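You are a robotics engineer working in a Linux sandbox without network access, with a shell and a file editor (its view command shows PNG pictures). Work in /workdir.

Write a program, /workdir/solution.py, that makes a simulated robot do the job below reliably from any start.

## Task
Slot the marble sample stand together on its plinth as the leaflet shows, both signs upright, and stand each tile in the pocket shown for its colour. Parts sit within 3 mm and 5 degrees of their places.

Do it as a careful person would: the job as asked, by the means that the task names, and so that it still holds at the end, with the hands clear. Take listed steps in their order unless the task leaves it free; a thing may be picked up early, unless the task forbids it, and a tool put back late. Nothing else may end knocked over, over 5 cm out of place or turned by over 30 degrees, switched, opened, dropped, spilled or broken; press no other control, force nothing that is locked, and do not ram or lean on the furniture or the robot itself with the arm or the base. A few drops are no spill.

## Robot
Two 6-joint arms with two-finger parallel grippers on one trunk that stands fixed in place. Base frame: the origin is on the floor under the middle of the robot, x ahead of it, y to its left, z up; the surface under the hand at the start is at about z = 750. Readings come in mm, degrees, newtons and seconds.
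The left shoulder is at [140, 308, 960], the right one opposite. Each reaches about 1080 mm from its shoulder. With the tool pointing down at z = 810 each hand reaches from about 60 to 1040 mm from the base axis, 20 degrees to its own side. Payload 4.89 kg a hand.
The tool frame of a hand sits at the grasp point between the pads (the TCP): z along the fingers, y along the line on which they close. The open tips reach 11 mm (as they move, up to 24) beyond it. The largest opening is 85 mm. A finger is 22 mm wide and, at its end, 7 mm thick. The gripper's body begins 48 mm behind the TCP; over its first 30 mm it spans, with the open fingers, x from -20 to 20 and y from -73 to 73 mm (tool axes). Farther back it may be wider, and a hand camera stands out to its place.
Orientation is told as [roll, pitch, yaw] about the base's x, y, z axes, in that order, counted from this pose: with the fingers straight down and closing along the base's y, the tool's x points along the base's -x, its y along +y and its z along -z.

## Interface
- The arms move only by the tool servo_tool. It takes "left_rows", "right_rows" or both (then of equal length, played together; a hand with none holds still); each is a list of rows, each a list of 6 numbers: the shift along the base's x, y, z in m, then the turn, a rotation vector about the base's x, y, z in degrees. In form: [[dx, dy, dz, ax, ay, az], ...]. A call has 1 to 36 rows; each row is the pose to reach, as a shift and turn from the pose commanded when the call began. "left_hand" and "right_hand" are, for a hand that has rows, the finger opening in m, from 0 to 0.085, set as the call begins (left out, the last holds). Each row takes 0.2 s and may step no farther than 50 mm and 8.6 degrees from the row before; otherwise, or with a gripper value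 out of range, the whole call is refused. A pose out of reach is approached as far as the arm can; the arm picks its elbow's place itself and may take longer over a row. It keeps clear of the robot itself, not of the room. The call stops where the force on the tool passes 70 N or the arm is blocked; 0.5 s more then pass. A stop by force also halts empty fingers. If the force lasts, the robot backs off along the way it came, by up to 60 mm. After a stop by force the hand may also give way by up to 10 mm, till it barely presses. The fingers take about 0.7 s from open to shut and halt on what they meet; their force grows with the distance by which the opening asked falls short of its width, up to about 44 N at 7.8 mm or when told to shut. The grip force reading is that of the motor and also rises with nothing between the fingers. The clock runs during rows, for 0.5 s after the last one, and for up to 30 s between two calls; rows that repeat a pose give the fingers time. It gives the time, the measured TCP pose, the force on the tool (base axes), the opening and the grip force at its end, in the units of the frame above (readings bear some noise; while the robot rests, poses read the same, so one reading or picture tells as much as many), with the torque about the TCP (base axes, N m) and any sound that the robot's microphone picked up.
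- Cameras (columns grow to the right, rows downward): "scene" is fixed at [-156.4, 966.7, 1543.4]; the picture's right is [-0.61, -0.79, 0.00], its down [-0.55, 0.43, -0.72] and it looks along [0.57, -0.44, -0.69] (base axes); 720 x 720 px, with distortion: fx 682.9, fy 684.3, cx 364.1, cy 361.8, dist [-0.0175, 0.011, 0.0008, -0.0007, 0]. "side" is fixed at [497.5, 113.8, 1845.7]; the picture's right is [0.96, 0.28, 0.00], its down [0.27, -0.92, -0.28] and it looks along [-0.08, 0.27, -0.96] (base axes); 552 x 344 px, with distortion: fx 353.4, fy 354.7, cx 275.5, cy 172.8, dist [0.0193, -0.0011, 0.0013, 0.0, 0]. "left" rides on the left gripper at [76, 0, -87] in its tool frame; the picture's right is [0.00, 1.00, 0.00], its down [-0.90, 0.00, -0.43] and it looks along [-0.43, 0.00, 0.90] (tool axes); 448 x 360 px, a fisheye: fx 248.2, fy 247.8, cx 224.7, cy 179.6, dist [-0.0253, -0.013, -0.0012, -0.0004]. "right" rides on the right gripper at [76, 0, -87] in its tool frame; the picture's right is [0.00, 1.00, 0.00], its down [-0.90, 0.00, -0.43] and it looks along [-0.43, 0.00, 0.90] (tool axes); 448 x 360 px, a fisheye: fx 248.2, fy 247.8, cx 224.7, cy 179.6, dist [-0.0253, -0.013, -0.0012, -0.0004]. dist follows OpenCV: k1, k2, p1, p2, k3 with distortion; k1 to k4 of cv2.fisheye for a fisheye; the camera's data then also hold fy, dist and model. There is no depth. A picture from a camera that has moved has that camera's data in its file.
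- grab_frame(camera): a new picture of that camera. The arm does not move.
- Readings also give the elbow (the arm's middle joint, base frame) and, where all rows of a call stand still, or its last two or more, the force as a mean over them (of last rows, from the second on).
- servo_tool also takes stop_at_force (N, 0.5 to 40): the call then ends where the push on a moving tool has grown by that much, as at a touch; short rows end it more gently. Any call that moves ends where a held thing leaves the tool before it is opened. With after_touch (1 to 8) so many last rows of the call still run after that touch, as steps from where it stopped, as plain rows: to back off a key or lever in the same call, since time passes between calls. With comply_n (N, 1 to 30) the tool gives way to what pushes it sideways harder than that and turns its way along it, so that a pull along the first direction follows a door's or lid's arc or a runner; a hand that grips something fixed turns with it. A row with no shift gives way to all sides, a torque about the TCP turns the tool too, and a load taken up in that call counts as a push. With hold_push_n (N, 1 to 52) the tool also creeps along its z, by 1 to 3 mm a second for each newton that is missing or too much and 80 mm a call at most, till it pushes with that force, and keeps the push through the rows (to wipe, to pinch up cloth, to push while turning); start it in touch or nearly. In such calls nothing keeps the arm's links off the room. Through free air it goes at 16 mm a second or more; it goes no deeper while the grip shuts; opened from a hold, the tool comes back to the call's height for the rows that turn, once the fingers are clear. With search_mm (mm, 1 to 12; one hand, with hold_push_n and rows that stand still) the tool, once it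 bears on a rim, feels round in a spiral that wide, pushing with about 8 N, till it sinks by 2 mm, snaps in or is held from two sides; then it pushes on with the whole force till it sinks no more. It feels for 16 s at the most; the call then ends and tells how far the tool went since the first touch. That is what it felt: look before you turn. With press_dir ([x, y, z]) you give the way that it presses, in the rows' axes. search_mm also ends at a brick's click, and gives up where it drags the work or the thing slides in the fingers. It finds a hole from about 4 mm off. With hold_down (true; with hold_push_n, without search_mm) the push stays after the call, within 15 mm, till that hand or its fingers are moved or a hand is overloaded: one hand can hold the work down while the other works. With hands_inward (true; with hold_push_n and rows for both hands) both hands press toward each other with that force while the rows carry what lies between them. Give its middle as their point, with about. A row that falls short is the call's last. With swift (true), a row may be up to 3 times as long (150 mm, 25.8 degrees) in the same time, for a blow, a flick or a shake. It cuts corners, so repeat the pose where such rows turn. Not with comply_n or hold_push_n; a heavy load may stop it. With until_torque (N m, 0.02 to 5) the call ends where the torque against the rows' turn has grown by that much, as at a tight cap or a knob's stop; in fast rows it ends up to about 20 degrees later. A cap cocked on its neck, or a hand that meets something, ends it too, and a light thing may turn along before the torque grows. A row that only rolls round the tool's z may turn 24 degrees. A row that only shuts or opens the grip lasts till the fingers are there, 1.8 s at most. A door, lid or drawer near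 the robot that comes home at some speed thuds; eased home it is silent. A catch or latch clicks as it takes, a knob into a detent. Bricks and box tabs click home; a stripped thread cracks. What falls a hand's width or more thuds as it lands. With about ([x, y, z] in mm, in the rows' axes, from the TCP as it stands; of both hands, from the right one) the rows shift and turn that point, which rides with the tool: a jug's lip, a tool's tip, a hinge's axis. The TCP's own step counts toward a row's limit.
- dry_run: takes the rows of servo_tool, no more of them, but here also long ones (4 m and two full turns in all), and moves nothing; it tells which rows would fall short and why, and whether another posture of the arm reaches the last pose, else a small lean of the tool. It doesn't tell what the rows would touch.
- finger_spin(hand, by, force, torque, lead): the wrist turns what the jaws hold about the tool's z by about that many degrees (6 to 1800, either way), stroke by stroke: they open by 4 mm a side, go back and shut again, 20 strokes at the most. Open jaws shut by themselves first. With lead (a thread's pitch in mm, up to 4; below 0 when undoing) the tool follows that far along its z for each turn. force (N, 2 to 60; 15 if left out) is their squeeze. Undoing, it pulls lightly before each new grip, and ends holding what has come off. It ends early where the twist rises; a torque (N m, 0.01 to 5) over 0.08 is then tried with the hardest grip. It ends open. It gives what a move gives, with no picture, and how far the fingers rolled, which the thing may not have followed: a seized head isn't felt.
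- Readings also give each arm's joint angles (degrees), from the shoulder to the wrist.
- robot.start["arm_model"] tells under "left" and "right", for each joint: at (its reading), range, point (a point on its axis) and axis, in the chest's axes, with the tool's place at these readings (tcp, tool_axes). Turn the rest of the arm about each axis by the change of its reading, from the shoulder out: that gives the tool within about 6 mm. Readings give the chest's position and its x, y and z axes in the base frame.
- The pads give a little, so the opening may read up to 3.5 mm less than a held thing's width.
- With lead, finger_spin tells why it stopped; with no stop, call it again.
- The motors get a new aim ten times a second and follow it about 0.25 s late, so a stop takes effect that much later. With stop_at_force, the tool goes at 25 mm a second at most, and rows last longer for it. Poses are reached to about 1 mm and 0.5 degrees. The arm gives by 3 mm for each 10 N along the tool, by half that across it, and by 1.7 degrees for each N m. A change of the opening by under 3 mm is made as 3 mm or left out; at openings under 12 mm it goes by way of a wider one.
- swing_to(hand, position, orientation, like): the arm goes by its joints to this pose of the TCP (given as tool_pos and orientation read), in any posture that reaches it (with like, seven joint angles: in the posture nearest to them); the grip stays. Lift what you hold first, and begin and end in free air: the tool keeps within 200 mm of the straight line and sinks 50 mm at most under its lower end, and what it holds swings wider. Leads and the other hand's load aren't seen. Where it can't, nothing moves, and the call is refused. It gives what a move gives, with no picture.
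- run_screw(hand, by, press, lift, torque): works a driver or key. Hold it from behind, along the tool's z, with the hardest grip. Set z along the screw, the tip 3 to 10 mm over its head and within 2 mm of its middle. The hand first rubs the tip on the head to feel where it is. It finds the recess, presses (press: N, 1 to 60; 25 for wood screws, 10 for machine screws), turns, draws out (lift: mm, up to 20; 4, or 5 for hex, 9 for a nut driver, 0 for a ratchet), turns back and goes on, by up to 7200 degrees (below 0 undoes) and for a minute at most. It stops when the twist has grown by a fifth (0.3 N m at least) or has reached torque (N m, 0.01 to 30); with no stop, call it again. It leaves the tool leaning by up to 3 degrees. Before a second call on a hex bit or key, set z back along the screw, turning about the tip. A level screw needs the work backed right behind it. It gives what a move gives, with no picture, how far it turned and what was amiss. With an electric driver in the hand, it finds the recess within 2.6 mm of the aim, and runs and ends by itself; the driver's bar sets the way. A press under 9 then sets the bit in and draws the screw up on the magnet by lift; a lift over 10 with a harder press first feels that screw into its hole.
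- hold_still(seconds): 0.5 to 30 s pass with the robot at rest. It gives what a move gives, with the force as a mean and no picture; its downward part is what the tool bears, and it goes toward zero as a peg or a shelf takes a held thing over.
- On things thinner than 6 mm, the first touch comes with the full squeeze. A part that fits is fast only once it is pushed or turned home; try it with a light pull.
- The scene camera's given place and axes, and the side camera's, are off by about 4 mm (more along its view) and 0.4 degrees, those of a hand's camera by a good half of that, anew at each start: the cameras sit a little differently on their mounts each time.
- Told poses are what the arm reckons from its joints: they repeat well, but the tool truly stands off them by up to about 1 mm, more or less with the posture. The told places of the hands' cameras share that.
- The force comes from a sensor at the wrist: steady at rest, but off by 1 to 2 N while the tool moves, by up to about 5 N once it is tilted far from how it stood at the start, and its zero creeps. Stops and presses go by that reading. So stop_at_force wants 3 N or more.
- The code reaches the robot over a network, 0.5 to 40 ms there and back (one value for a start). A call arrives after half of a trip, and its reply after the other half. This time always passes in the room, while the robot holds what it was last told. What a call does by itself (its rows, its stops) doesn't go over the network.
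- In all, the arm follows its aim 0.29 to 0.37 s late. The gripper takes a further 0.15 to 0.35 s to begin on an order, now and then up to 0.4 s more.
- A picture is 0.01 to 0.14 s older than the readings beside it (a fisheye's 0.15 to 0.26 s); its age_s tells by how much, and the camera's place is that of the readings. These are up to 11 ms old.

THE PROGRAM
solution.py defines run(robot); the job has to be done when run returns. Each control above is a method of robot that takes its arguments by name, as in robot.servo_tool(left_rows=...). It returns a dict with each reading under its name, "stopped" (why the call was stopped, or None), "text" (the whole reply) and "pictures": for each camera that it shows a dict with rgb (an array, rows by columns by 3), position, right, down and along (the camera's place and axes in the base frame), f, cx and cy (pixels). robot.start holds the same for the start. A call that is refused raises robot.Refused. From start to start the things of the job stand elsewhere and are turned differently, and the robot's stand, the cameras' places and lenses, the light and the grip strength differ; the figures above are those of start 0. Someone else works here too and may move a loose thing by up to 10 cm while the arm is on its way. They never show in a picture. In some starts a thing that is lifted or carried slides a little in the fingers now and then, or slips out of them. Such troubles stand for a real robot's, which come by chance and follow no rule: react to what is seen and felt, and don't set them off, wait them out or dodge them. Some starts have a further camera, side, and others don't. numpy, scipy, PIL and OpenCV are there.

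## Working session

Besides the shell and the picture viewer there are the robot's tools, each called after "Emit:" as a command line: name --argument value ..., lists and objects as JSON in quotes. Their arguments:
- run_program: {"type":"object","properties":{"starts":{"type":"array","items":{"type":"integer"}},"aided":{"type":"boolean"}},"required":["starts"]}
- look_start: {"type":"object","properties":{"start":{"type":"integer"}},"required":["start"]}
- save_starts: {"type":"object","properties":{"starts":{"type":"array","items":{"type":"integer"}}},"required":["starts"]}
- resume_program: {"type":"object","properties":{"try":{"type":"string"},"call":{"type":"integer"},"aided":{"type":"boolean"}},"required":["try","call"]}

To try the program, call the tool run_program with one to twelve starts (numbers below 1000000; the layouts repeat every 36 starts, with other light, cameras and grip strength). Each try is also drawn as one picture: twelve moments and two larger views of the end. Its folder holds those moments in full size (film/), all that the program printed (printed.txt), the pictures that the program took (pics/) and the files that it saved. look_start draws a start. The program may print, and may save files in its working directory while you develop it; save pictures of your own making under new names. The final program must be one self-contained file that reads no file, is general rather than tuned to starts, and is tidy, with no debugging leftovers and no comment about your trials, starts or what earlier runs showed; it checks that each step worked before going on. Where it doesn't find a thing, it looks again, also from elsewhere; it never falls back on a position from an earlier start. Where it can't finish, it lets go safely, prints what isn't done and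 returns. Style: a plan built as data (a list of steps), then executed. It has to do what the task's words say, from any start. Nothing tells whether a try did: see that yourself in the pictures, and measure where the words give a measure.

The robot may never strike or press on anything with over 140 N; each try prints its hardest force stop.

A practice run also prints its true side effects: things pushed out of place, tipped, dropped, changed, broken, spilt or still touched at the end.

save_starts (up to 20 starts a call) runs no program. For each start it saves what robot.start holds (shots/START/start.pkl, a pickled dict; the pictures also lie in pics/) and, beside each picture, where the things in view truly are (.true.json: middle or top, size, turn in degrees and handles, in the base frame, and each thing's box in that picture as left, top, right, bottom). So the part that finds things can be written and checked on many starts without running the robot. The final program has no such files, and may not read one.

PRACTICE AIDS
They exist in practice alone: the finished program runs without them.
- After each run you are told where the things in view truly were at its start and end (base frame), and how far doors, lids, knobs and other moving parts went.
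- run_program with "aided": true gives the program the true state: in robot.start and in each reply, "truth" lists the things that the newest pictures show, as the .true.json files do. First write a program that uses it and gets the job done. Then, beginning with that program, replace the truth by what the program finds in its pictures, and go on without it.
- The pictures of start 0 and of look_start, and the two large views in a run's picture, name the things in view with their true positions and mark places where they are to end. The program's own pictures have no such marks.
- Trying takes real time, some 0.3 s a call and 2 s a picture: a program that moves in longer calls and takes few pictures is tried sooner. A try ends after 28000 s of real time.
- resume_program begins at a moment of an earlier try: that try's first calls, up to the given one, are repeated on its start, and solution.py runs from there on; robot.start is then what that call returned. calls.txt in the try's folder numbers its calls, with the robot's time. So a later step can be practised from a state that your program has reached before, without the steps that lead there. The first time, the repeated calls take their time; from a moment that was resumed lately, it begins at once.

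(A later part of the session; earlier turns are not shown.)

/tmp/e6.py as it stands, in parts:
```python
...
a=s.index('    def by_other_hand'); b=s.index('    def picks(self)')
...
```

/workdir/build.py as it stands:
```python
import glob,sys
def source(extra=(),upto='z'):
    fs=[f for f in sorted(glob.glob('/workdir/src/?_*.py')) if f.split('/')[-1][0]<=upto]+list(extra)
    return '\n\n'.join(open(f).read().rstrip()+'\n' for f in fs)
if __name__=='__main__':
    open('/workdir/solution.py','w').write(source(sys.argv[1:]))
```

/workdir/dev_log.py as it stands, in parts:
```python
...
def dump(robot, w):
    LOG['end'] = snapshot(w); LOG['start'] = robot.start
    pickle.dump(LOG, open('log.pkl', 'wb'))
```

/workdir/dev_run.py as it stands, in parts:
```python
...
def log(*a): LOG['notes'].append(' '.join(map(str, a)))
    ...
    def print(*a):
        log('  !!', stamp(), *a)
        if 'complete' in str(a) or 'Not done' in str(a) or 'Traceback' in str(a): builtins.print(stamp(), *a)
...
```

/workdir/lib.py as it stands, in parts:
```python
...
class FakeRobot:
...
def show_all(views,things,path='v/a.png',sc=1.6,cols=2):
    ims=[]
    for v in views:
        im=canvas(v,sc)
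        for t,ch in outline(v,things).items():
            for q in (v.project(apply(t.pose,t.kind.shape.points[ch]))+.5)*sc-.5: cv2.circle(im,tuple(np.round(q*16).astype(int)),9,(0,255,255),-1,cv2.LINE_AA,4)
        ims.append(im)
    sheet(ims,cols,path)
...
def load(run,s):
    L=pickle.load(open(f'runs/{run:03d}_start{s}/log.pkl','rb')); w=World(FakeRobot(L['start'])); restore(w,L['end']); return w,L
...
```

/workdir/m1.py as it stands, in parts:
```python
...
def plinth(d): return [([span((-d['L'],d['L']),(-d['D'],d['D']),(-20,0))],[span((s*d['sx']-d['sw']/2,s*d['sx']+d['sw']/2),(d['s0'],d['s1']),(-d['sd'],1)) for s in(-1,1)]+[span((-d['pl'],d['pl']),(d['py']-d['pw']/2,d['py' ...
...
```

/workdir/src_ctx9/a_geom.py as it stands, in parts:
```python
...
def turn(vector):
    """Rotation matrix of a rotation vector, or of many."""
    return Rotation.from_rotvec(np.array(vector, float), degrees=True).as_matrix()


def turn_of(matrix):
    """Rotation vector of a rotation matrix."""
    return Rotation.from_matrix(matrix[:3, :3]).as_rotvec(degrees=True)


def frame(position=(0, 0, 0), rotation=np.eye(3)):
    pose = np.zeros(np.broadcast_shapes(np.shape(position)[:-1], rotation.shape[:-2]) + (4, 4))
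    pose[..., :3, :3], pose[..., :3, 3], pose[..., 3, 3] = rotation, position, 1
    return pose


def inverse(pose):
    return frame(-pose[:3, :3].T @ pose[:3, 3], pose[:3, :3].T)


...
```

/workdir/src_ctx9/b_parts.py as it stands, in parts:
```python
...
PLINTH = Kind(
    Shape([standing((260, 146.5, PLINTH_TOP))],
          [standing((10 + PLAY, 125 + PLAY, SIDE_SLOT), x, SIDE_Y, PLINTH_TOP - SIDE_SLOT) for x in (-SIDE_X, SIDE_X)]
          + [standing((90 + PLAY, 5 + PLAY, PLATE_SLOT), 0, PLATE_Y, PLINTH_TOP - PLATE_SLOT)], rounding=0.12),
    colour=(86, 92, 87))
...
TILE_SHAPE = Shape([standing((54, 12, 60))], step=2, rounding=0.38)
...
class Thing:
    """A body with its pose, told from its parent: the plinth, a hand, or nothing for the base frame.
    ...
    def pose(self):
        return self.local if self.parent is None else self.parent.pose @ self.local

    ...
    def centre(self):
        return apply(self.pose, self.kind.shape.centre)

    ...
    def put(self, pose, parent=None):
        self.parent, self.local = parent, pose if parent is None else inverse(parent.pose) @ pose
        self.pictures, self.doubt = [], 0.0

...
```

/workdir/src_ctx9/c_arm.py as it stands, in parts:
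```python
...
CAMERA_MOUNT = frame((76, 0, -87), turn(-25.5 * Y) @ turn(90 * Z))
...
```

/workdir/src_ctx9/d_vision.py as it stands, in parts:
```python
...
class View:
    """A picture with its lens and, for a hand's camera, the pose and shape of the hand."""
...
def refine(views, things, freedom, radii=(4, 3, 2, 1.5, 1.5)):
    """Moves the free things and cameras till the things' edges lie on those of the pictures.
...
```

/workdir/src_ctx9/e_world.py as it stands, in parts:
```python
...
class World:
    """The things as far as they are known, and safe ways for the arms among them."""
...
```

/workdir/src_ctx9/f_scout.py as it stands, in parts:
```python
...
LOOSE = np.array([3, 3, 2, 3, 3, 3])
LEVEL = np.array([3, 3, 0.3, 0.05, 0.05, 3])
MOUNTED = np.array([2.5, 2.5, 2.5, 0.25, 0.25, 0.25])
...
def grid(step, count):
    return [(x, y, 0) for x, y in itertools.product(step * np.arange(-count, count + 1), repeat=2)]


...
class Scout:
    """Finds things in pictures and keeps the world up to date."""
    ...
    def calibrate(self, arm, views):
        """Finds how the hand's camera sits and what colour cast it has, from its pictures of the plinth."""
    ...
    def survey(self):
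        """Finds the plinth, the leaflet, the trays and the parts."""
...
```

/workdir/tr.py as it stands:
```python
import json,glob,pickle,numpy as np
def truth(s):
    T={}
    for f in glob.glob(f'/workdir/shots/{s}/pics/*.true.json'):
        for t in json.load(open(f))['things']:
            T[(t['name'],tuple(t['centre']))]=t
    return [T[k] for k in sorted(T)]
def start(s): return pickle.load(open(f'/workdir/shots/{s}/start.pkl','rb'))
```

```bash
cd /workdir && cat src/d_vision.py | sed -n 1,382p
```

```text
# ---------------------------------------------------------------- vision

BINS, GAMMA = 8, 1.8
PIXEL_BIAS, SHAPE_BIAS, LONG_EDGE = 0.2, 0.12, 60.0


class View:
    """A picture with its lens and, for a hand's camera, the pose and shape of the hand."""

    def __init__(self, picture, arm=None):
        self.rgb = picture['rgb'] * np.float32(arm.balance if arm else 1)
        self.focal = np.array([picture['f'], picture.get('fy', picture['f'])], np.float32)
        self.middle = np.array([picture['cx'], picture['cy']], np.float32)
        self.distortion = [float(k) for k in picture.get('dist', [0] * 5)]
        self.fisheye = picture.get('model') == 'fisheye'
        if arm:
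            self.tool, self.camera = arm.pose, arm.camera
            self.fingers = moved(gripper(round(arm.opening + 1.5), 0)[:-2], arm.pose)
        else:
            axes = Rotation.from_matrix(np.transpose([picture[k] for k in ('right', 'down', 'along')])).as_matrix()
            self.tool, self.camera = frame(picture['position'], axes), Thing('camera', local=np.eye(4))
            self.fingers = np.zeros((0, 5, 3))

    @property
    def pose(self):
        return self.tool @ self.camera.local

    @property
    def eye(self):
        return self.pose[:3, 3]

    def bent(self, angle):
        a, k = angle * angle, self.distortion
        return angle * (1 + a * (k[0] + a * (k[1] + a * (k[2] + a * k[3]))))

    def distorted(self, x, y):
        r, k = x * x + y * y, self.distortion
        scale = 1 + r * (k[0] + r * (k[1] + r * k[4]))
        return (x * scale + 2 * k[2] * x * y + k[3] * (r + 2 * x * x),
                y * scale + 2 * k[3] * x * y + k[2] * (r + 2 * y * y))

    def project(self, points):
        pose = self.pose.astype(points.dtype)
        x, y, z = pose[:3, :3].T @ points.reshape(-1, 3).T - (pose[:3, 3] @ pose[:3, :3])[:, None]
        if self.fisheye:
            radius = np.sqrt(x * x + y * y) + 1e-6
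            scale = self.bent(np.minimum(np.arctan2(radius, z), 1.4)) / radius
            x, y = x * scale, y * scale
        else:
            z = np.maximum(z, 0.4 * np.hypot(x, y) + 1e-6)
            x, y = self.distorted(x / z, y / z)
        pixels = np.stack([x * self.focal[0] + self.middle[0], y * self.focal[1] + self.middle[1]], axis=-1)
        return pixels.reshape(points.shape[:-1] + (2,))

    def rays(self, pixels):
        seen = (pixels - self.middle) / self.focal
        if self.fisheye:
            radius = angle = np.linalg.norm(seen, axis=1) + 1e-9
            for _ in range(6):
                angle = np.minimum(angle + radius - self.bent(angle), 1.4)
            rays = np.column_stack([seen * (np.sin(angle) / radius)[:, None], np.cos(angle)])
        else:
            flat = seen
            for _ in range(6):
                flat = flat + seen - np.column_stack(self.distorted(*flat.T))
            rays = unit(np.column_stack([flat, np.ones(len(flat))]))
        return rays @ self.pose[:3, :3].T

    def framed(self, pixels, border=5):
        height, width = self.rgb.shape[:2]
        u, v = pixels[..., 0], pixels[..., 1]
        inside = (u > border) & (u < width - 1 - border) & (v > border) & (v < height - 1 - border)
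        if self.fisheye:
            inside &= np.hypot(u - self.middle[0], v - self.middle[1]) < 0.98 * self.focal[0] - border
        return inside

    def colours(self, pixels):
        spots = pixels.reshape(-1, 1 if pixels.ndim == 2 else pixels.shape[-2], 2).astype(np.float32)
        return cv2.remap(self.rgb, spots, None, cv2.INTER_CUBIC).reshape(pixels.shape[:-1] + (3,))

    @cached_property
    def usable(self):
        """The pixels that show the room and not the hand."""
        height, width = self.rgb.shape[:2]
        pixels = np.stack(np.meshgrid(np.arange(0, width, 4) + 1.5, np.arange(0, height, 4) + 1.5), axis=-1)
        free = self.framed(pixels, 1)
        if len(self.fingers):
            free &= ~hidden(self.fingers, self.eye, self.eye + 300 * self.rays(pixels.reshape(-1, 2))).reshape(free.shape)
        free = cv2.resize(free.astype(np.uint8), (width, height), interpolation=cv2.INTER_NEAREST)
        return cv2.erode(free, np.ones((5, 5), np.uint8)) > 0

    @cached_property
    def edges(self):
        """For each pixel, how much of an edge it is (0 to 1) and the angle of the edge's normal."""
        smooth = cv2.GaussianBlur(self.rgb, (0, 0), 0.7)
        gx, gy = (cv2.Sobel(smooth, cv2.CV_32F, *order, scale=1 / 8) for order in ((1, 0), (0, 1)))
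        double, mixed, power = (cv2.GaussianBlur(m, (0, 0), 0.7) for m in
                                (dot(gx, gx) - dot(gy, gy), 2 * dot(gx, gy), dot(gx, gx) + dot(gy, gy)))
        angle = np.arctan2(mixed, double) / 2
        slope = np.sqrt(dot(gx, gx) + dot(gy, gy))
        u, v = np.meshgrid(*(np.arange(n, dtype=np.float32) for n in slope.shape[::-1]))
        crest = np.all([slope >= 0.97 * cv2.remap(slope, u + k * np.cos(angle), v + k * np.sin(angle), cv2.INTER_LINEAR)
                        for k in (-1, 1)], axis=0)
        straight = np.hypot(double, mixed) / (power + 1e-3)
        strength = np.clip((slope - 2) / (3 + 0.08 * smooth.mean(axis=2)), 0, 1) * straight * crest * self.usable
        return strength.astype(np.float32), angle

    @cached_property
    def responses(self):
        """How well an edge of each direction is matched at each pixel: coarse, middling and fine."""
        strength, angle = self.edges
        layers = np.stack([strength * np.maximum(np.cos(2 * (angle - np.pi * k / BINS)), 0) ** 2
                           for k in range(BINS)], axis=-1).astype(np.float32)
        levels = []
        for fade, steps in ((0.85, 5), (0.75, 3), (0.55, 2)):
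            spread = layers
            for k in range(steps):
                kernel = cv2.getStructuringElement(cv2.MORPH_RECT if k % 2 else cv2.MORPH_CROSS, (3, 3))
                spread = np.maximum(spread, fade * cv2.dilate(spread, kernel))
            levels.append((255 * cv2.GaussianBlur(spread, (0, 0), 0.6)).astype(np.uint8))
        return levels


def likeness(pixels, colour):
    """How well the pixels match a colour, from 0 to 1, under any likely light: warm from the side or cool from above."""
    washed_out, errors = (pixels.max(axis=-1) > 235) & (max(colour) > 130), []
    for lit in np.float32([colour, np.multiply(colour, (0.9, 1, 1.1)) + 10]):
        gain = np.clip(pixels @ lit / (lit @ lit), 0.38, 2.4)
        error = pixels - gain[..., None] * lit
        errors.append(dot(error, error) / (4 + np.where(washed_out, 0.2, 0.08) * gain * np.linalg.norm(lit)) ** 2)
    return np.exp(-0.5 * np.minimum(*errors)).astype(np.float32)


class Finder:
    """Scores and improves guesses at where a part rests in one attitude or, if it may lean, near that attitude.

    A guess holds the middle's x and y, the height of the lowest corner, the yaw, and the lean about x and y.
    """

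    def __init__(self, kind, rest, views, heights, random, taken=(), lean=0.0):
        self.views, self.heights, self.random, self.lean = views, np.array(heights, float), random, lean
        shape, rotation = kind.shape, rest[:3, :3]
        self.rest = frame(-rotation @ shape.centre, rotation)
        self.period = 180 if any(abs(rotation[2] @ axis) > 0.99 for axis in kind.flips) else 360
        points, skin, self.corners = (apply(self.rest, spots) for spots in (shape.points, shape.skin, shape.corners))
        self.levers = np.abs(self.corners).max(axis=0)[[[0, 1], [1, 2], [0, 2]]].max(axis=1)
        lowest = points[:, 2].min() + min(0.3 * np.ptp(points[:, 2]), TRAY_SLOT + 1)
        solids = blocks(shape.boxes, self.rest)
        eyes = [400 * turn(a * Z) @ (0.6, 0, 0.8) for a in range(0, 360, 45)]

        def choose(spots, count):
            shown = np.mean([~hidden(solids, eye, spots) for eye in eyes], axis=0)
            good = np.flatnonzero((shown > 0.3) & (spots[:, 2] > lowest))
            return good[np.linspace(0, len(good) - 1, min(count, len(good))).astype(int)]

        edge, face = choose(points, 64), choose(skin, 32)
        self.points, self.tangents, self.normals = points[edge], shape.tangents[edge] @ rotation.T, shape.normals[edge] @ rotation.T
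        self.skin, self.skin_normals = skin[face], shape.skin_normals[face] @ rotation.T
        self.likeness = [likeness(cv2.GaussianBlur(view.rgb, (0, 0), 0.6), kind.colour) for view in views]
        for (view, match), thing in itertools.product(zip(views, self.likeness), taken):
            pixels = view.project(apply(thing.pose, thing.kind.shape.points))
            cv2.fillConvexPoly(match, cv2.convexHull(pixels.astype(np.int32)), 0.2)

    def frames(self, guesses):
        """The rotations and middles that the guesses stand for."""
        rotations = turn(guesses[:, 3:4] * Z) @ turn(guesses[:, 4:] @ np.array([X, Y]))
        return rotations, guesses[:, :3] - (rotations[:, 2] @ self.corners.T).min(axis=1, keepdims=True) * Z

    def seeds(self, count, around, radius):
        """Guesses that lay a level edge of the part on an edge of its colour in a picture."""
        seeds = [np.zeros((0, 6))]
        for view, match in zip(self.views, self.likeness):
            strength, angle = view.edges
            weight = strength * cv2.dilate(match, np.ones((5, 5), np.uint8)) ** 2
            v, u = np.nonzero(weight > 0.1)
            pixels = np.column_stack([u, v]).astype(float)
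            along = np.column_stack([-np.sin(angle[v, u]), np.cos(angle[v, u])])
            rays, beside = view.rays(pixels), view.rays(pixels + along)
            rays, beside = (r / np.maximum(-r[:, 2:], 1e-3) for r in (rays, beside))
            ground = view.eye + rays * (view.eye[2] - self.heights[0] - self.corners[:, 2].max())
            weight = weight[v, u] * (np.linalg.norm(ground[:, :2] - around[:2], axis=1) < radius + self.levers.max())
            if weight.sum() < 3:
                continue
            number = int(count * min(weight.sum() / 100, 1))
            i = self.random.choice(len(weight), number, p=weight / weight.sum())
            j = self.random.choice(np.flatnonzero(np.abs(self.tangents[:, 2]) < 0.01), number)
            way = beside[i] - rays[i]
            yaw = np.degrees(np.arctan2(way[:, 1], way[:, 0]) - np.arctan2(self.tangents[j, 1], self.tangents[j, 0]))
            guesses = np.column_stack([np.zeros((number, 2)), self.random.choice(self.heights, number),
                                       yaw + 180 * self.random.integers(2, size=number),
                                       self.tangents[j, :2] * self.lean * self.random.uniform(-1, 1, (number, 1))])
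            rotations, middles = self.frames(guesses)
            spots = middles + dot(rotations, self.points[j, None])
            guesses[:, :2] = (view.eye + rays[i] * (view.eye[2] - spots[:, 2:]) - spots)[:, :2]
            guesses = guesses[np.linalg.norm(guesses[:, :2] - around[:2], axis=1) < radius]
            seeds.append(guesses[np.argsort(-self.score(guesses, 0, [view]))[:count // 15]])
        return np.vstack(seeds)

    def score(self, guesses, level, only=None):
        """The share of the part's edges and faces that the pictures bear out."""
        rotations, middles = map(np.float32, self.frames(guesses))
        sums = np.zeros((4, len(guesses)))

        def placed(points):
            return np.tensordot(rotations, points.astype(np.float32), (2, 1)).transpose(0, 2, 1) + middles[:, None]

        points, ahead, skin = placed(self.points), placed(self.points + self.tangents), placed(self.skin)
        for view, match in zip(self.views, self.likeness):
            if only and view not in only:
                continue
            eye = np.einsum('nji,nj->ni', rotations, view.eye - middles)
            size = np.array(match.shape[::-1]) - 1

            def look_up(pixels, facing):
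                u, v = np.moveaxis(np.clip(pixels + 0.5, 0, size).astype(np.int32), -1, 0)
                return v, u, facing & view.usable[v, u] & (u > 0) & (v > 0) & (u < size[0]) & (v < size[1])

            pixels = view.project(points)
            way = view.project(ahead) - pixels
            distance = np.linalg.norm(eye, axis=1)[:, None]
            fronts = [eye @ n.T - dot(n, self.points) > 0.02 * distance for n in self.normals.transpose(1, 0, 2)]
            v, u, seen = look_up(pixels, fronts[0] | fronts[1])
            direction = np.rint(np.arctan2(way[..., 0], -way[..., 1]) * (BINS / np.pi)).astype(np.int32) % BINS
            weight = seen * np.hypot(way[..., 0], way[..., 1]) * np.where(fronts[0] & fronts[1], 0.5, 1)
            sums[:2] += dot(weight, view.responses[level][v, u, direction]) / 255, weight.sum(axis=1)
            facing = (eye @ self.skin_normals.T - dot(self.skin_normals, self.skin)) / distance
            v, u, seen = look_up(view.project(skin), facing > 0.2)
            weight = seen * facing * view.focal[0] / distance
            sums[2:] += dot(weight, match[v, u]), weight.sum(axis=1)
        return sums[0] / (sums[1] + 0.08 * len(self.points)) * np.sqrt(sums[2] / (sums[3] + 0.02 * len(self.skin)))

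    def search(self, around, radius):
        """The best few poses, each with its score, the best first."""
        guesses = self.seeds(24000 if self.lean else 6000, around, radius)
        if not len(guesses):
            return []
        scale = np.array([1, 1, 0.5, *57 / self.levers]) * (np.arange(6) < (6 if self.lean else 4))
        for level, keep, spread in ((0, 40, 6), (0, 24, 4), (1, 12, 3), (1, 8, 2), (2, 6, 1.2), (2, 6, 0.6)):
            guesses = self.distinct(guesses, self.score(guesses, level), keep)
            for _ in range(6 if self.lean else 2):
                steps = self.random.normal(size=(len(guesses), 30, 6)) * spread * scale
                steps *= self.random.random(steps.shape) < 0.55
                steps[:, 0] = 0
                tried = guesses[:, None] + steps
                resting = self.heights[np.abs(tried[..., 2:3] - self.heights).argmin(axis=-1)]
                tried[..., 2] = np.clip(tried[..., 2], resting - 1, resting + 2)
                best = self.score(tried.reshape(-1, 6), level).reshape(len(guesses), -1).argmax(axis=1)
                guesses = tried[np.arange(len(tried)), best]
        scores, (rotations, middles) = self.score(guesses, 2), self.frames(guesses)
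        return [(scores[k], frame(middles[k], rotations[k]) @ self.rest) for k in np.argsort(-scores)]

    def distinct(self, guesses, scores, keep):
        guesses, kept = guesses[np.argsort(-scores)], []
        while len(guesses) and len(kept) < keep:
            kept.append(guesses[0])
            apart = guesses - guesses[0]
            turned = np.abs(np.sin(np.radians(apart[:, 3:] * (180 / self.period, 0.5, 0.5)))) @ self.levers
            guesses = guesses[np.linalg.norm(apart[:, :3], axis=1) + turned > 6 + 0.06 * self.levers[0]]
        return np.array(kept)


def nearest_edges(view, pixels, normals, radius):
    """For each pixel, the offset along its normal to the likeliest edge, and how clear that edge is (0 to 1)."""
    steps = np.arange(-radius - 1, radius + 1.01, 0.5)
    along = normals[:, ::-1] * (-1, 1)
    spots = pixels[:, None] + steps[:, None] * normals[:, None]
    profile = np.mean([view.colours(spots + side * along[:, None]) for side in (-1.2, 0, 1.2)], axis=0).clip(0)
    level = profile.mean(axis=(1, 2), keepdims=True) + 1
    profile = level / GAMMA * (profile / level) ** GAMMA
    slope = np.linalg.norm(profile[:, 2:] - profile[:, :-2], axis=2)
    peaks = (slope[:, 1:-1] >= slope[:, 2:]) & (slope[:, 1:-1] > slope[:, :-2])
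    merit = peaks * np.sqrt(slope[:, 1:-1]) * np.exp(-(steps[2:-2] / radius) ** 2)
    rows, best = np.arange(len(pixels)), merit.argmax(axis=1) + 1
    a, b, c = (slope[rows, best + k] for k in (-1, 0, 1))
    offsets = steps[best + 1] + np.clip(0.25 * (a - c) / (a - 2 * b + c - 1e-9), -0.25, 0.25)
    return offsets, peaks.any(axis=1) * np.clip((b - 3) / (6 + 0.12 * level.ravel()), 0, 1)


def outline(view, things):
    """For each thing, its edge points that the picture shows apart from other edges."""
    solids = np.vstack([view.fingers] + [thing.solids for thing in things])
    owners = np.concatenate([np.full(len(thing.kind.shape.points), k) for k, thing in enumerate(things)])
    numbers = np.concatenate([np.arange(len(thing.kind.shape.points)) for thing in things])
    points = np.vstack([apply(thing.pose, thing.kind.shape.points) for thing in things])
    tangents = np.vstack([thing.kind.shape.tangents @ thing.pose[:3, :3].T for thing in things])
    pixels = view.project(points)
    ways = view.project(points + tangents) - pixels
    floors = np.array([thing.floor for thing in things])[owners]
    shown = np.flatnonzero(view.framed(pixels, 7) & (np.linalg.norm(ways, axis=1) > 0.15) & (points[:, 2] > floors))
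    shown = shown[~hidden(solids, view.eye, points[shown])]
    pairs = shown[cKDTree(pixels[shown]).query_pairs(4.0, output_type='ndarray')]
    i, j = np.vstack([pairs, pairs[:, ::-1]]).T
    ways, apart = unit(ways), pixels[j] - pixels[i]
    crowded = ((np.abs(apart[:, 0] * ways[i, 1] - apart[:, 1] * ways[i, 0]) < 2.0) & (np.abs(dot(ways[i], ways[j])) > 0.8)
               & (np.linalg.norm(np.cross(points[j] - points[i], tangents[i]), axis=1) > 1.0))
    shown = np.setdiff1d(shown, i[crowded])
    return {thing: numbers[shown[owners[shown] == k]] for k, thing in enumerate(things)}


def refine(views, things, freedom, radii=(4, 3, 2, 1.5, 1.5)):
    """Moves the free things and cameras till the things' edges lie on those of the pictures.

    freedom gives for each how far it may be off: shifts and turns along the axes of its parent, or their covariance.
    The points of one straight edge err together, so a long edge counts for little more than a short one.
    Returns for each thing the share of its outline that is matched, and that outline's length in pixels.
    """
    free = list(freedom)
    stiffness = np.linalg.inv(block_diag(*(np.diag(f ** 2) if f.ndim == 1 else f for f in freedom.values())))
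    total = np.zeros(6 * len(free))

    def pivot(body):
        return np.zeros(3) if body.kind and isinstance(body.parent, Arm) else body.local[:3, 3]

    def compare(view, thing, chosen, movers, radius):
        shape, pose = thing.kind.shape, thing.pose
        points = apply(pose, shape.points[chosen])
        pixels = view.project(points)
        flow = (view.project(points[:, None] + 0.1 * np.eye(3)) - pixels[:, None]) / 0.1
        ways = np.einsum('nk,nkj->nj', shape.tangents[chosen] @ pose[:3, :3].T, flow)
        normals, lengths = unit(ways[:, ::-1] * (-1, 1)), np.linalg.norm(ways, axis=1) * shape.step
        pull, slopes = dot(flow, normals[:, None]), np.zeros((len(points), len(free), 6))
        for body in movers:
            parent = view.tool if body is view.camera else body.parent.pose if body.parent else np.eye(4)
            local = (-pull if body is view.camera else pull) @ parent[:3, :3]
            lever = apply(inverse(parent), points) - pivot(body)
            slopes[:, free.index(body)] = np.hstack([local, np.radians(np.cross(lever, local))])
        creases = (dot(shape.normals[chosen], ((view.eye - points) @ pose[:3, :3])[:, None]) > 0).all(axis=1)
        offsets, clear = nearest_edges(view, pixels, normals, radius)
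        outward = ~creases * dot(pull @ pose[:3, :3], shape.normals[chosen].sum(axis=1))
        if isinstance(thing.parent, Arm):
            within = view.colours(pixels + (offsets - 3 * np.sign(outward))[:, None] * normals)
            clear *= np.minimum(0.15 + 2 * likeness(within, thing.shown), 1)
        offsets += shape.rounding * outward
        lines, trust = shape.lines[chosen], clear * np.minimum(lengths / 2, 2)
        bias = np.sqrt(PIXEL_BIAS ** 2 + SHAPE_BIAS ** 2 * dot(pull, pull))
        trust /= 1 + np.bincount(lines, trust)[lines] * bias ** 2
        return (slopes.reshape(len(points), -1), offsets, bias, clear, trust, creases, lengths,
                1 / (1 + np.bincount(lines, lengths)[lines] / LONG_EDGE), [things.index(thing)] * len(points))

    for stage, radius in enumerate(radii):
        if stage in (0, len(radii) - 2):
            outlines = [outline(view, things) for view in views]
        rows = [compare(view, thing, chosen, movers, radius)
                for view, shown in zip(views, outlines) for thing, chosen in shown.items()
                for movers in [[body for body in (thing, thing.parent, view.camera) if body in freedom]]
                if movers and len(chosen) >= 3]
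        if not rows:
            return {thing: (0.0, 0.0) for thing in things}
        slopes, offsets, bias, clear, trust, creases, lengths, shares, owners = map(np.concatenate, zip(*rows))
        step = np.zeros_like(total)
        for _ in range(6):
            weights = trust / (1 + ((offsets - slopes @ step) / (radius / 4)) ** 2) ** 1.5
            step = np.linalg.solve((slopes.T * weights) @ slopes + stiffness,
                                   (slopes.T * weights) @ offsets - stiffness @ total)
        total += step
        for body, change in zip(free, step.reshape(-1, 6)):
            body.local = frame(pivot(body) + change[:3], turn(change[3:])) @ frame(-pivot(body)) @ body.local
    matched = lengths * np.minimum(2 * clear, 1) * np.exp(-((offsets - slopes @ step) / (4 * bias)) ** 2)
    lengths = np.where(creases, matched + 0.3 * (lengths - matched), lengths)
    matched, weighed, lengths = (np.bincount(owners, w, len(things)) for w in (shares * matched, shares * lengths, lengths))
    return dict(zip(things, zip(matched / (weighed + 1e-6), lengths)))


def surface(thing, views, things):
    """The colours that the pictures show on the thing's faces, and the area of picture that each stands for."""
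    solids = np.vstack([other.solids for other in things])
    points, normals = apply(thing.pose, thing.kind.shape.skin), thing.kind.shape.skin_normals @ thing.pose[:3, :3].T
    colours, areas = [np.zeros((1, 3))], [[1e-6]]
    for view in views:
        pixels, facing = view.project(points), dot(normals, unit(view.eye - points))
        shown = np.flatnonzero(view.framed(pixels) & (facing > 0.25) & (points[:, 2] > thing.floor))
        shown = shown[~hidden(np.vstack([solids, view.fingers]), view.eye, points[shown])]
        if len(shown):
            colours.append(view.colours(pixels[shown]))
            areas.append(facing[shown] * (view.focal[0] / np.linalg.norm(view.eye - points[shown], axis=1)) ** 2)
    return np.vstack(colours), np.concatenate(areas)


def colour_gap(a, b):
    """How far two colours are apart, with little regard to how brightly they are lit."""
    ratio = np.log((np.maximum(a, 0) + 8) / np.add(b, 8))
    return np.hypot(ratio.mean() / 0.6, np.linalg.norm(ratio - ratio.mean()) / 0.1)
```

Emit:
save_starts --starts '[41]'

```text
shots/41: start.pkl, pics/000_scene.true.json, pics/000_right.true.json, pics/000_left.true.json, pics/000_side.true.json
```

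```bash
cd /workdir && cat > _41.py <<'E'
from lib import *
import json
from PIL import Image
st=pickle.load(open('shots/41/start.pkl','rb')); w=World(FakeRobot(st)); sc=Scout(w)
def cam(p): return frame(p['position'],Rotation.from_matrix(np.transpose([p[k] for k in('right','down','along')])).as_matrix())
M={a.name:inverse(a.pose)@cam(st['pictures'][a.name]) for a in w.arms}
fs=sorted(glob.glob('runs/025_start41/pics/*.png'),key=lambda f:int(f.split('/')[-1].split('_')[0]))[4:]
def get(k):
    f=fs[k]; p=json.load(open(f[:-3]+'json')); p['rgb']=np.array(Image.open(f).convert('RGB')); a=w.arms['right' in f]
    a.pose=cam(p)@inverse(M[a.name]); a.opening=85; return View(p,a)
if __name__=='__main__':
    it=iter(range(999))
    w.inspect=lambda *a,**k: get(next(it)); w.face_ahead=lambda:None
    os_=Scout.sightings
    def sightings(self,kind,views,around,radius,fallen):
        r=os_(self,kind,views,around,radius,fallen)
        name=[t.name for t in (w.plinth,w.leaflet,*w.trays,*w.parts) if t.kind is kind][0]
        if kind.shape is not TILE_SHAPE: print('  ',name,len(views),around.round(),[(round(m,2),g.centre.round(),g.shown.round()) for m,g in sorted(r,key=lambda x:-x[0])[:2]],flush=True)
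        return r
    Scout.sightings=sightings
    def seek(spot):
        print('SEEK',[p.name for p in (*w.trays,*w.parts) if not p.known],[a.balance for a in w.arms],[inverse(CAMERA_MOUNT)@a.camera.local for a in w.arms])
        every=[w.plinth,w.leaflet,*w.trays,*w.parts]
        pickle.dump(dict(things=[(t.local,None) for t in every],arms=[(a.camera.local,a.balance,a.calibrated,a.pose,a.aim,a.opening) for a in w.arms]),open('/tmp/s41.pkl','wb')); sys.exit()
    sc.seek=seek; sc.survey(); print('no seek')
E
timeout 200 python _41.py
```

```text
   plinth 1 [775.  -7. 752.] [(np.float64(0.81), array([768.,  -7., 762.]), array([102., 105., 103.])), (np.float64(0.71), array([777., -15., 762.]), array([101., 105., 103.]))]
   plinth 2 [775.  -7. 752.] [(np.float64(0.83), array([771., -10., 761.]), array([ 99., 106., 100.])), (np.float64(0.71), array([780., -18., 762.]), array([ 99., 106., 100.]))]
   leaflet 2 [771. -10. 761.] [(np.float64(0.79), array([ 976., -133.,  886.]), array([179., 167., 140.])), (np.float64(0.56), array([ 954., -151.,  892.]), array([179., 167., 140.]))]
   brass plate 4 [ 531. -170.  763.] [(np.float64(0.82), array([ 486., -175.,  768.]), array([93., 70., 24.])), (np.float64(0.72), array([ 479., -182.,  768.]), array([99., 81., 32.]))]
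   brass plate 4 [851. 270. 763.] [(np.float64(0.52), array([837., 299., 767.]), array([72., 60., 34.])), (np.float64(0.51), array([850., 312., 767.]), array([73., 60., 34.]))]
   header sign 4 [ 531. -170.  763.] [(np.float64(0.73), array([ 645., -286.,  779.]), array([53., 55., 36.])), (np.float64(0.63), array([ 629., -301.,  779.]), array([53., 53., 34.]))]
   header sign 4 [851. 270. 763.] [(np.float64(0.32), array([836., 130., 780.]), array([110., 110.,  86.])), (np.float64(0.29), array([882.,  83., 780.]), array([113., 115.,  89.]))]
   side 4 [ 531. -170.  763.] [(np.float64(0.81), array([ 503., -285.,  830.]), array([51., 34., 21.])), (np.float64(0.41), array([ 590., -301.,  828.]), array([76., 65., 43.]))]
   side 4 [851. 270. 763.] [(np.float64(0.65), array([1056.,  273.,  827.]), array([80., 54., 33.])), (np.float64(0.38), array([1039.,  233.,  829.]), array([93., 65., 40.]))]
   rail 4 [ 531. -170.  763.] [(np.float64(0.83), array([ 472., -112.,  775.]), array([152., 137.,  91.])), (np.float64(0.83), array([ 472., -112.,  775.]), array([153., 137.,  91.]))]
   rail 4 [851. 270. 763.] [(np.float64(0.66), array([896., 292., 771.]), array([127., 100.,  61.])), (np.float64(0.64), array([857., 335., 763.]), array([85., 69., 39.]))]
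   tray 4 [ 531. -170.  763.] [(np.float64(0.71), array([ 552., -192.,  756.]), array([104.,  88.,  57.])), (np.float64(0.56), array([ 566., -207.,  756.]), array([103.,  88.,  57.]))]
   tray 4 [851. 270. 763.] [(np.float64(0.63), array([936., 249., 755.]), array([117.,  96.,  63.])), (np.float64(0.55), array([964., 248., 755.]), array([117.,  96.,  63.]))]
   tray 4 [ 531. -170.  763.] [(np.float64(0.66), array([ 546., -186.,  755.]), array([103.,  88.,  56.])), (np.float64(0.66), array([ 558., -198.,  757.]), array([104.,  89.,  57.]))]
   tray 4 [851. 270. 763.] [(np.float64(0.68), array([942., 243., 755.]), array([113.,  93.,  61.])), (np.float64(0.59), array([958., 242., 755.]), array([115.,  95.,  62.]))]
SEEK ['pink tile', 'red tile', 'black tile'] [array([0.96, 1.01, 1.02]), array([0.99, 1.02, 0.99])] [array([[ 1.  ,  0.  , -0.01,  6.16],
       [-0.  ,  1.  ,  0.02, -8.51],
       [ 0.01, -0.02,  1.  , -7.03],
       [ 0.  ,  0.  ,  0.  ,  1.  ]]), array([[ 1.  ,  0.  ,  0.  , -0.36],
       [-0.  ,  1.  ,  0.  ,  2.68],
       [-0.  , -0.  ,  1.  ,  2.94],
       [ 0.  ,  0.  ,  0.  ,  1.  ]])]
```

```bash
cd /workdir && cat > _41b.py <<'E'
from _41 import *
w.plinth.put(frame((772,-10,750),turn(-132*Z)))
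def show(arm,views):
    for v in views:
        R=[]
        for s in grid(4,2):
            g=Thing('g',PLINTH,w.plinth.pose@frame(s)); sup,l=refine([v],[g],{g:LOOSE},(3,2,1.5,1.5))[g]; d=inverse(w.plinth.pose)@g.pose
            R.append((round(sup,2),round(l),d[:3,3].round(1),turn_of(d).round(1)))
        seen=[]
        for r in sorted(R,key=lambda r:-r[0]):
            if all(np.linalg.norm(r[2]-q)>2 for q in seen) and len(seen)<4: seen.append(r[2]); print(arm.name,*r)
        print()
V=[get(k) for k in range(8)]
show(w.arms[1],V[:2]); show(w.arms[0],V[4:6])
sc.calibrate(w.arms[1],V[:2]); print(w.plinth.pose[:3,3]); sc.calibrate(w.arms[0],V[4:6]); d=inverse(CAMERA_MOUNT)@w.arms[0].camera.local; print(d[:3,3],turn_of(d))
show_all(V[4:6],[w.plinth],sc=2)
E
timeout 200 python _41b.py
```

```text
right 0.86 895 [ 0.4 -4.7  1.9] [-0.5  0.2 -0.2]
right 0.63 849 [0.4 0.3 1.5] [-0.7  0.1 -0.4]
right 0.63 830 [0.5 7.3 1.8] [-0.4 -0.  -0.2]
right 0.57 841 [11.8 -4.8  1.1] [-0.6  0.4 -0.1]

right 0.87 894 [2.9 2.8 1.7] [-0.3  0.5 -0.3]
right 0.66 855 [ 3.  -3.6  1.5] [-0.2  1.1 -0.2]
right 0.65 862 [3.  8.1 1.5] [-0.3  0.8 -0.2]
right 0.62 840 [ 3.  -8.2  1.4] [-0.1  1.2 -0.2]

left 0.78 709 [-1.1  1.  -1.7] [-0.2  3.4 -0. ]
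left 0.73 744 [-1.1 -2.6 -1.7] [0.2 3.4 0.2]
left 0.68 709 [-1.2 -5.3 -0.1] [ 0.   4.3 -0.2]
left 0.68 670 [ 0.5  0.6 -0.1] [-1.  -2.9 -0.1]

left 0.74 866 [-1.3  1.6 -2.5] [-0.8 -4.2  0. ]
left 0.6 829 [-2.5  2.2  0.1] [ 0.6  0.6 -0. ]
left 0.59 834 [-1.2 -4.5 -1.4] [-0.5 -5.1  0.1]
left 0.59 825 [ 0.9  1.4 -0.8] [-1.3 -2.   0.2]

[771.5  -10.02 750.03]
[ 5.4  -7.94 -3.81] [-1.07 -0.65 -0.11]
```

View /workdir/v/a.png

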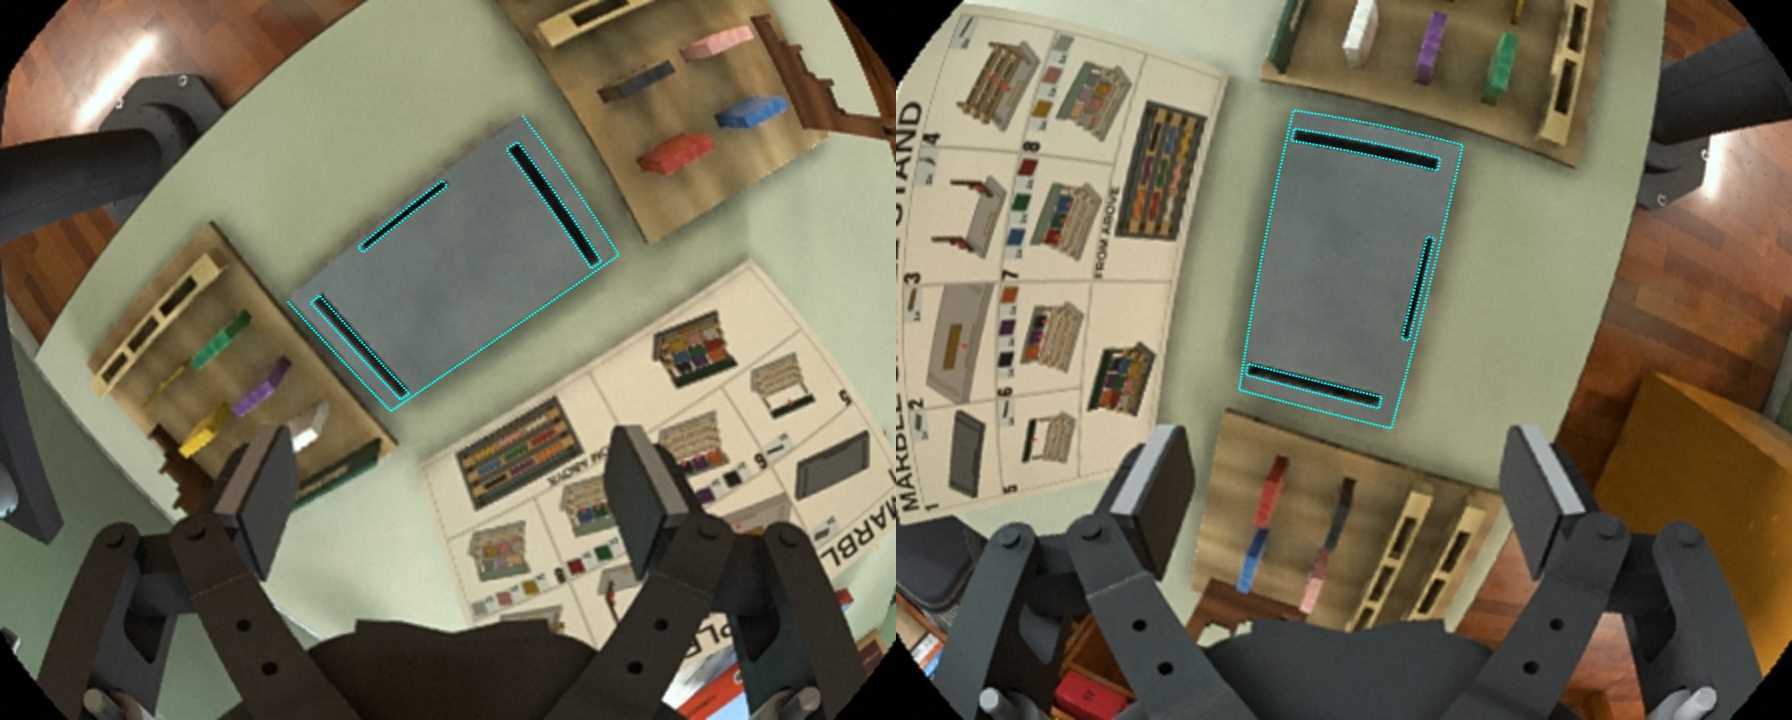

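```bash
cd /workdir && cat > _41c.py <<'E'
from _41 import *
w.plinth.put(frame((771.6,-10,750),turn(-132*Z)))
V=[get(k) for k in range(10)]
sc.calibrate(w.arms[1],V[:2]); refine(V[:4],[w.plinth],{w.plinth:LEVEL,w.arms[1].camera:MOUNTED})
a=w.arms[0]; R=[]; P=w.plinth.pose; t0=time.time()
for s in itertools.product((-8,-4,0,4,8),(-8,-4,0,4,8),(-5,0,5)):
    a.camera.local=CAMERA_MOUNT@frame(s); w.plinth.local=P
    r=refine(V[4:6],[w.plinth],{w.plinth:LEVEL/10,a.camera:MOUNTED},(3,2,1.5,1.5))[w.plinth]; d=inverse(CAMERA_MOUNT)@a.camera.local
    R.append((round(r[0],2),round(r[1]),d[:3,3].round(1),turn_of(d).round(2)))
print(time.time()-t0)
seen=[]
for r in sorted(R,key=lambda r:-r[0]):
    if all(np.linalg.norm(r[2]-q)>2 for q in seen) and len(seen)<6: seen.append(r[2]); print(*r, sum(np.linalg.norm(x[2]-r[2])<2 for x in R))
for v in V[4:6]:
    R=[]
    for s in [(x,y,z) for x,y,_ in grid(4,2) for z in (-6,0,6)]:
        a.camera.local=CAMERA_MOUNT
        g=Thing('g',PLINTH,P@frame(s)); sup,l=refine([v],[g],{g:np.array([3,3,3,.4,.4,1])},(3,2,1.5,1.5))[g]; d=inverse(P)@g.pose
        R.append((round(sup,2),round(l),d[:3,3].round(1),turn_of(d).round(1)))
    seen=[]
    for r in sorted(R,key=lambda r:-r[0]):
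        if all(np.linalg.norm(r[2]-q)>2 for q in seen) and len(seen)<3: seen.append(r[2]); print(*r, sum(np.linalg.norm(x[2]-r[2])<2 for x in R))
    print()
for f in sorted(glob.glob('runs/02[5]_start*/log.pkl')+glob.glob('runs/015_start*/log.pkl')):
    L=pickle.load(open(f,'rb')); print(f[5:16],*[(inverse(CAMERA_MOUNT)@c[0])[:3,3].round(1) for c in L['end']['arms'] if c[2]],end=' | ')
E
timeout 300 python _41c.py
```

```text
1.6173551082611084
0.81 1527 [-1.4  3.1 -8.4] [0.12 0.13 0.02] 6
0.78 1510 [ 1.9  2.9 -8.5] [ 0.11 -0.21 -0.05] 4
0.76 1504 [ 0.4  1.3 -8.5] [-0.07 -0.02 -0.01] 6
0.69 1508 [-2.   1.4 -6.7] [-0.04  0.1  -0.02] 3
0.66 1488 [-5.9 -1.6 -8.5] [-0.16  0.14  0.05] 4
0.59 1471 [1.2 2.7 2.8] [0.11 0.08 0.01] 1
0.9 706 [-0.9  1.6 -8. ] [-0.1 -0.   0. ] 10
0.72 659 [-0.9  8.  -7.7] [-0.  0.  0.] 5
0.7 699 [-0.9 -4.8 -7.7] [-0.   0.   0.1] 10

0.87 862 [-1.3  1.6 -8.4] [-0. -0. -0.] 12
0.65 821 [-1.3 -4.9 -8.4] [-0. -0.  0.] 6
0.65 834 [-1.3  7.1 -8.3] [-0.  -0.  -0.1] 4

015_start10 [ 1.5  0.4 -1.6] | 015_start12 [-0.5  0.4  2. ] [ 2.2  1.4 -0.4] | 015_start13 [-1.5 -0.2  5.3] [-0.2  0.8 -0.3] | 015_start15 [-0.2  0.7  2.3] | 015_start16 [-2.   0.4 -4. ] [1.8 1.  3.6] | 015_start18 [ 0.1  0.6 -0.8] | 015_start20 | 015_start21 [ 1.8 -0.9 -2.1] [-0.6 -0.2  3.8] | 015_start22 [ 0.4 -0.6 -0. ] | 015_start4/ [-1.4  0.7 -0.3] | 015_start6/ [-1.9  0.8 -0.8] | 015_start8/ [ 0.2 -0.   1.4] | 025_start36 [-2.2  1.6 -1.1] | 025_start37 [0.7 2.9 1.1] [-0.7  2.9 -0.6] | 025_start38 [1.6 1.1 1.4] | 025_start39 [-1.5 -0.8  2.9] | 025_start40 [ 1.2 -0.2  3.3] | 025_start42 [1.6 2.5 0.3] | 025_start43 [ 1.1  1.2 -3.7] | 025_start44 [1.9 0.1 2.9] | 025_start45 [-0.7  1.8  1. ] [ 1.5 -1.3  3.9] | 025_start46 [-2.  -1.5  0.1] | 025_start47 [ 0.4 -1.1  4.1] [-0.2 -0.3  0.4] |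 
```

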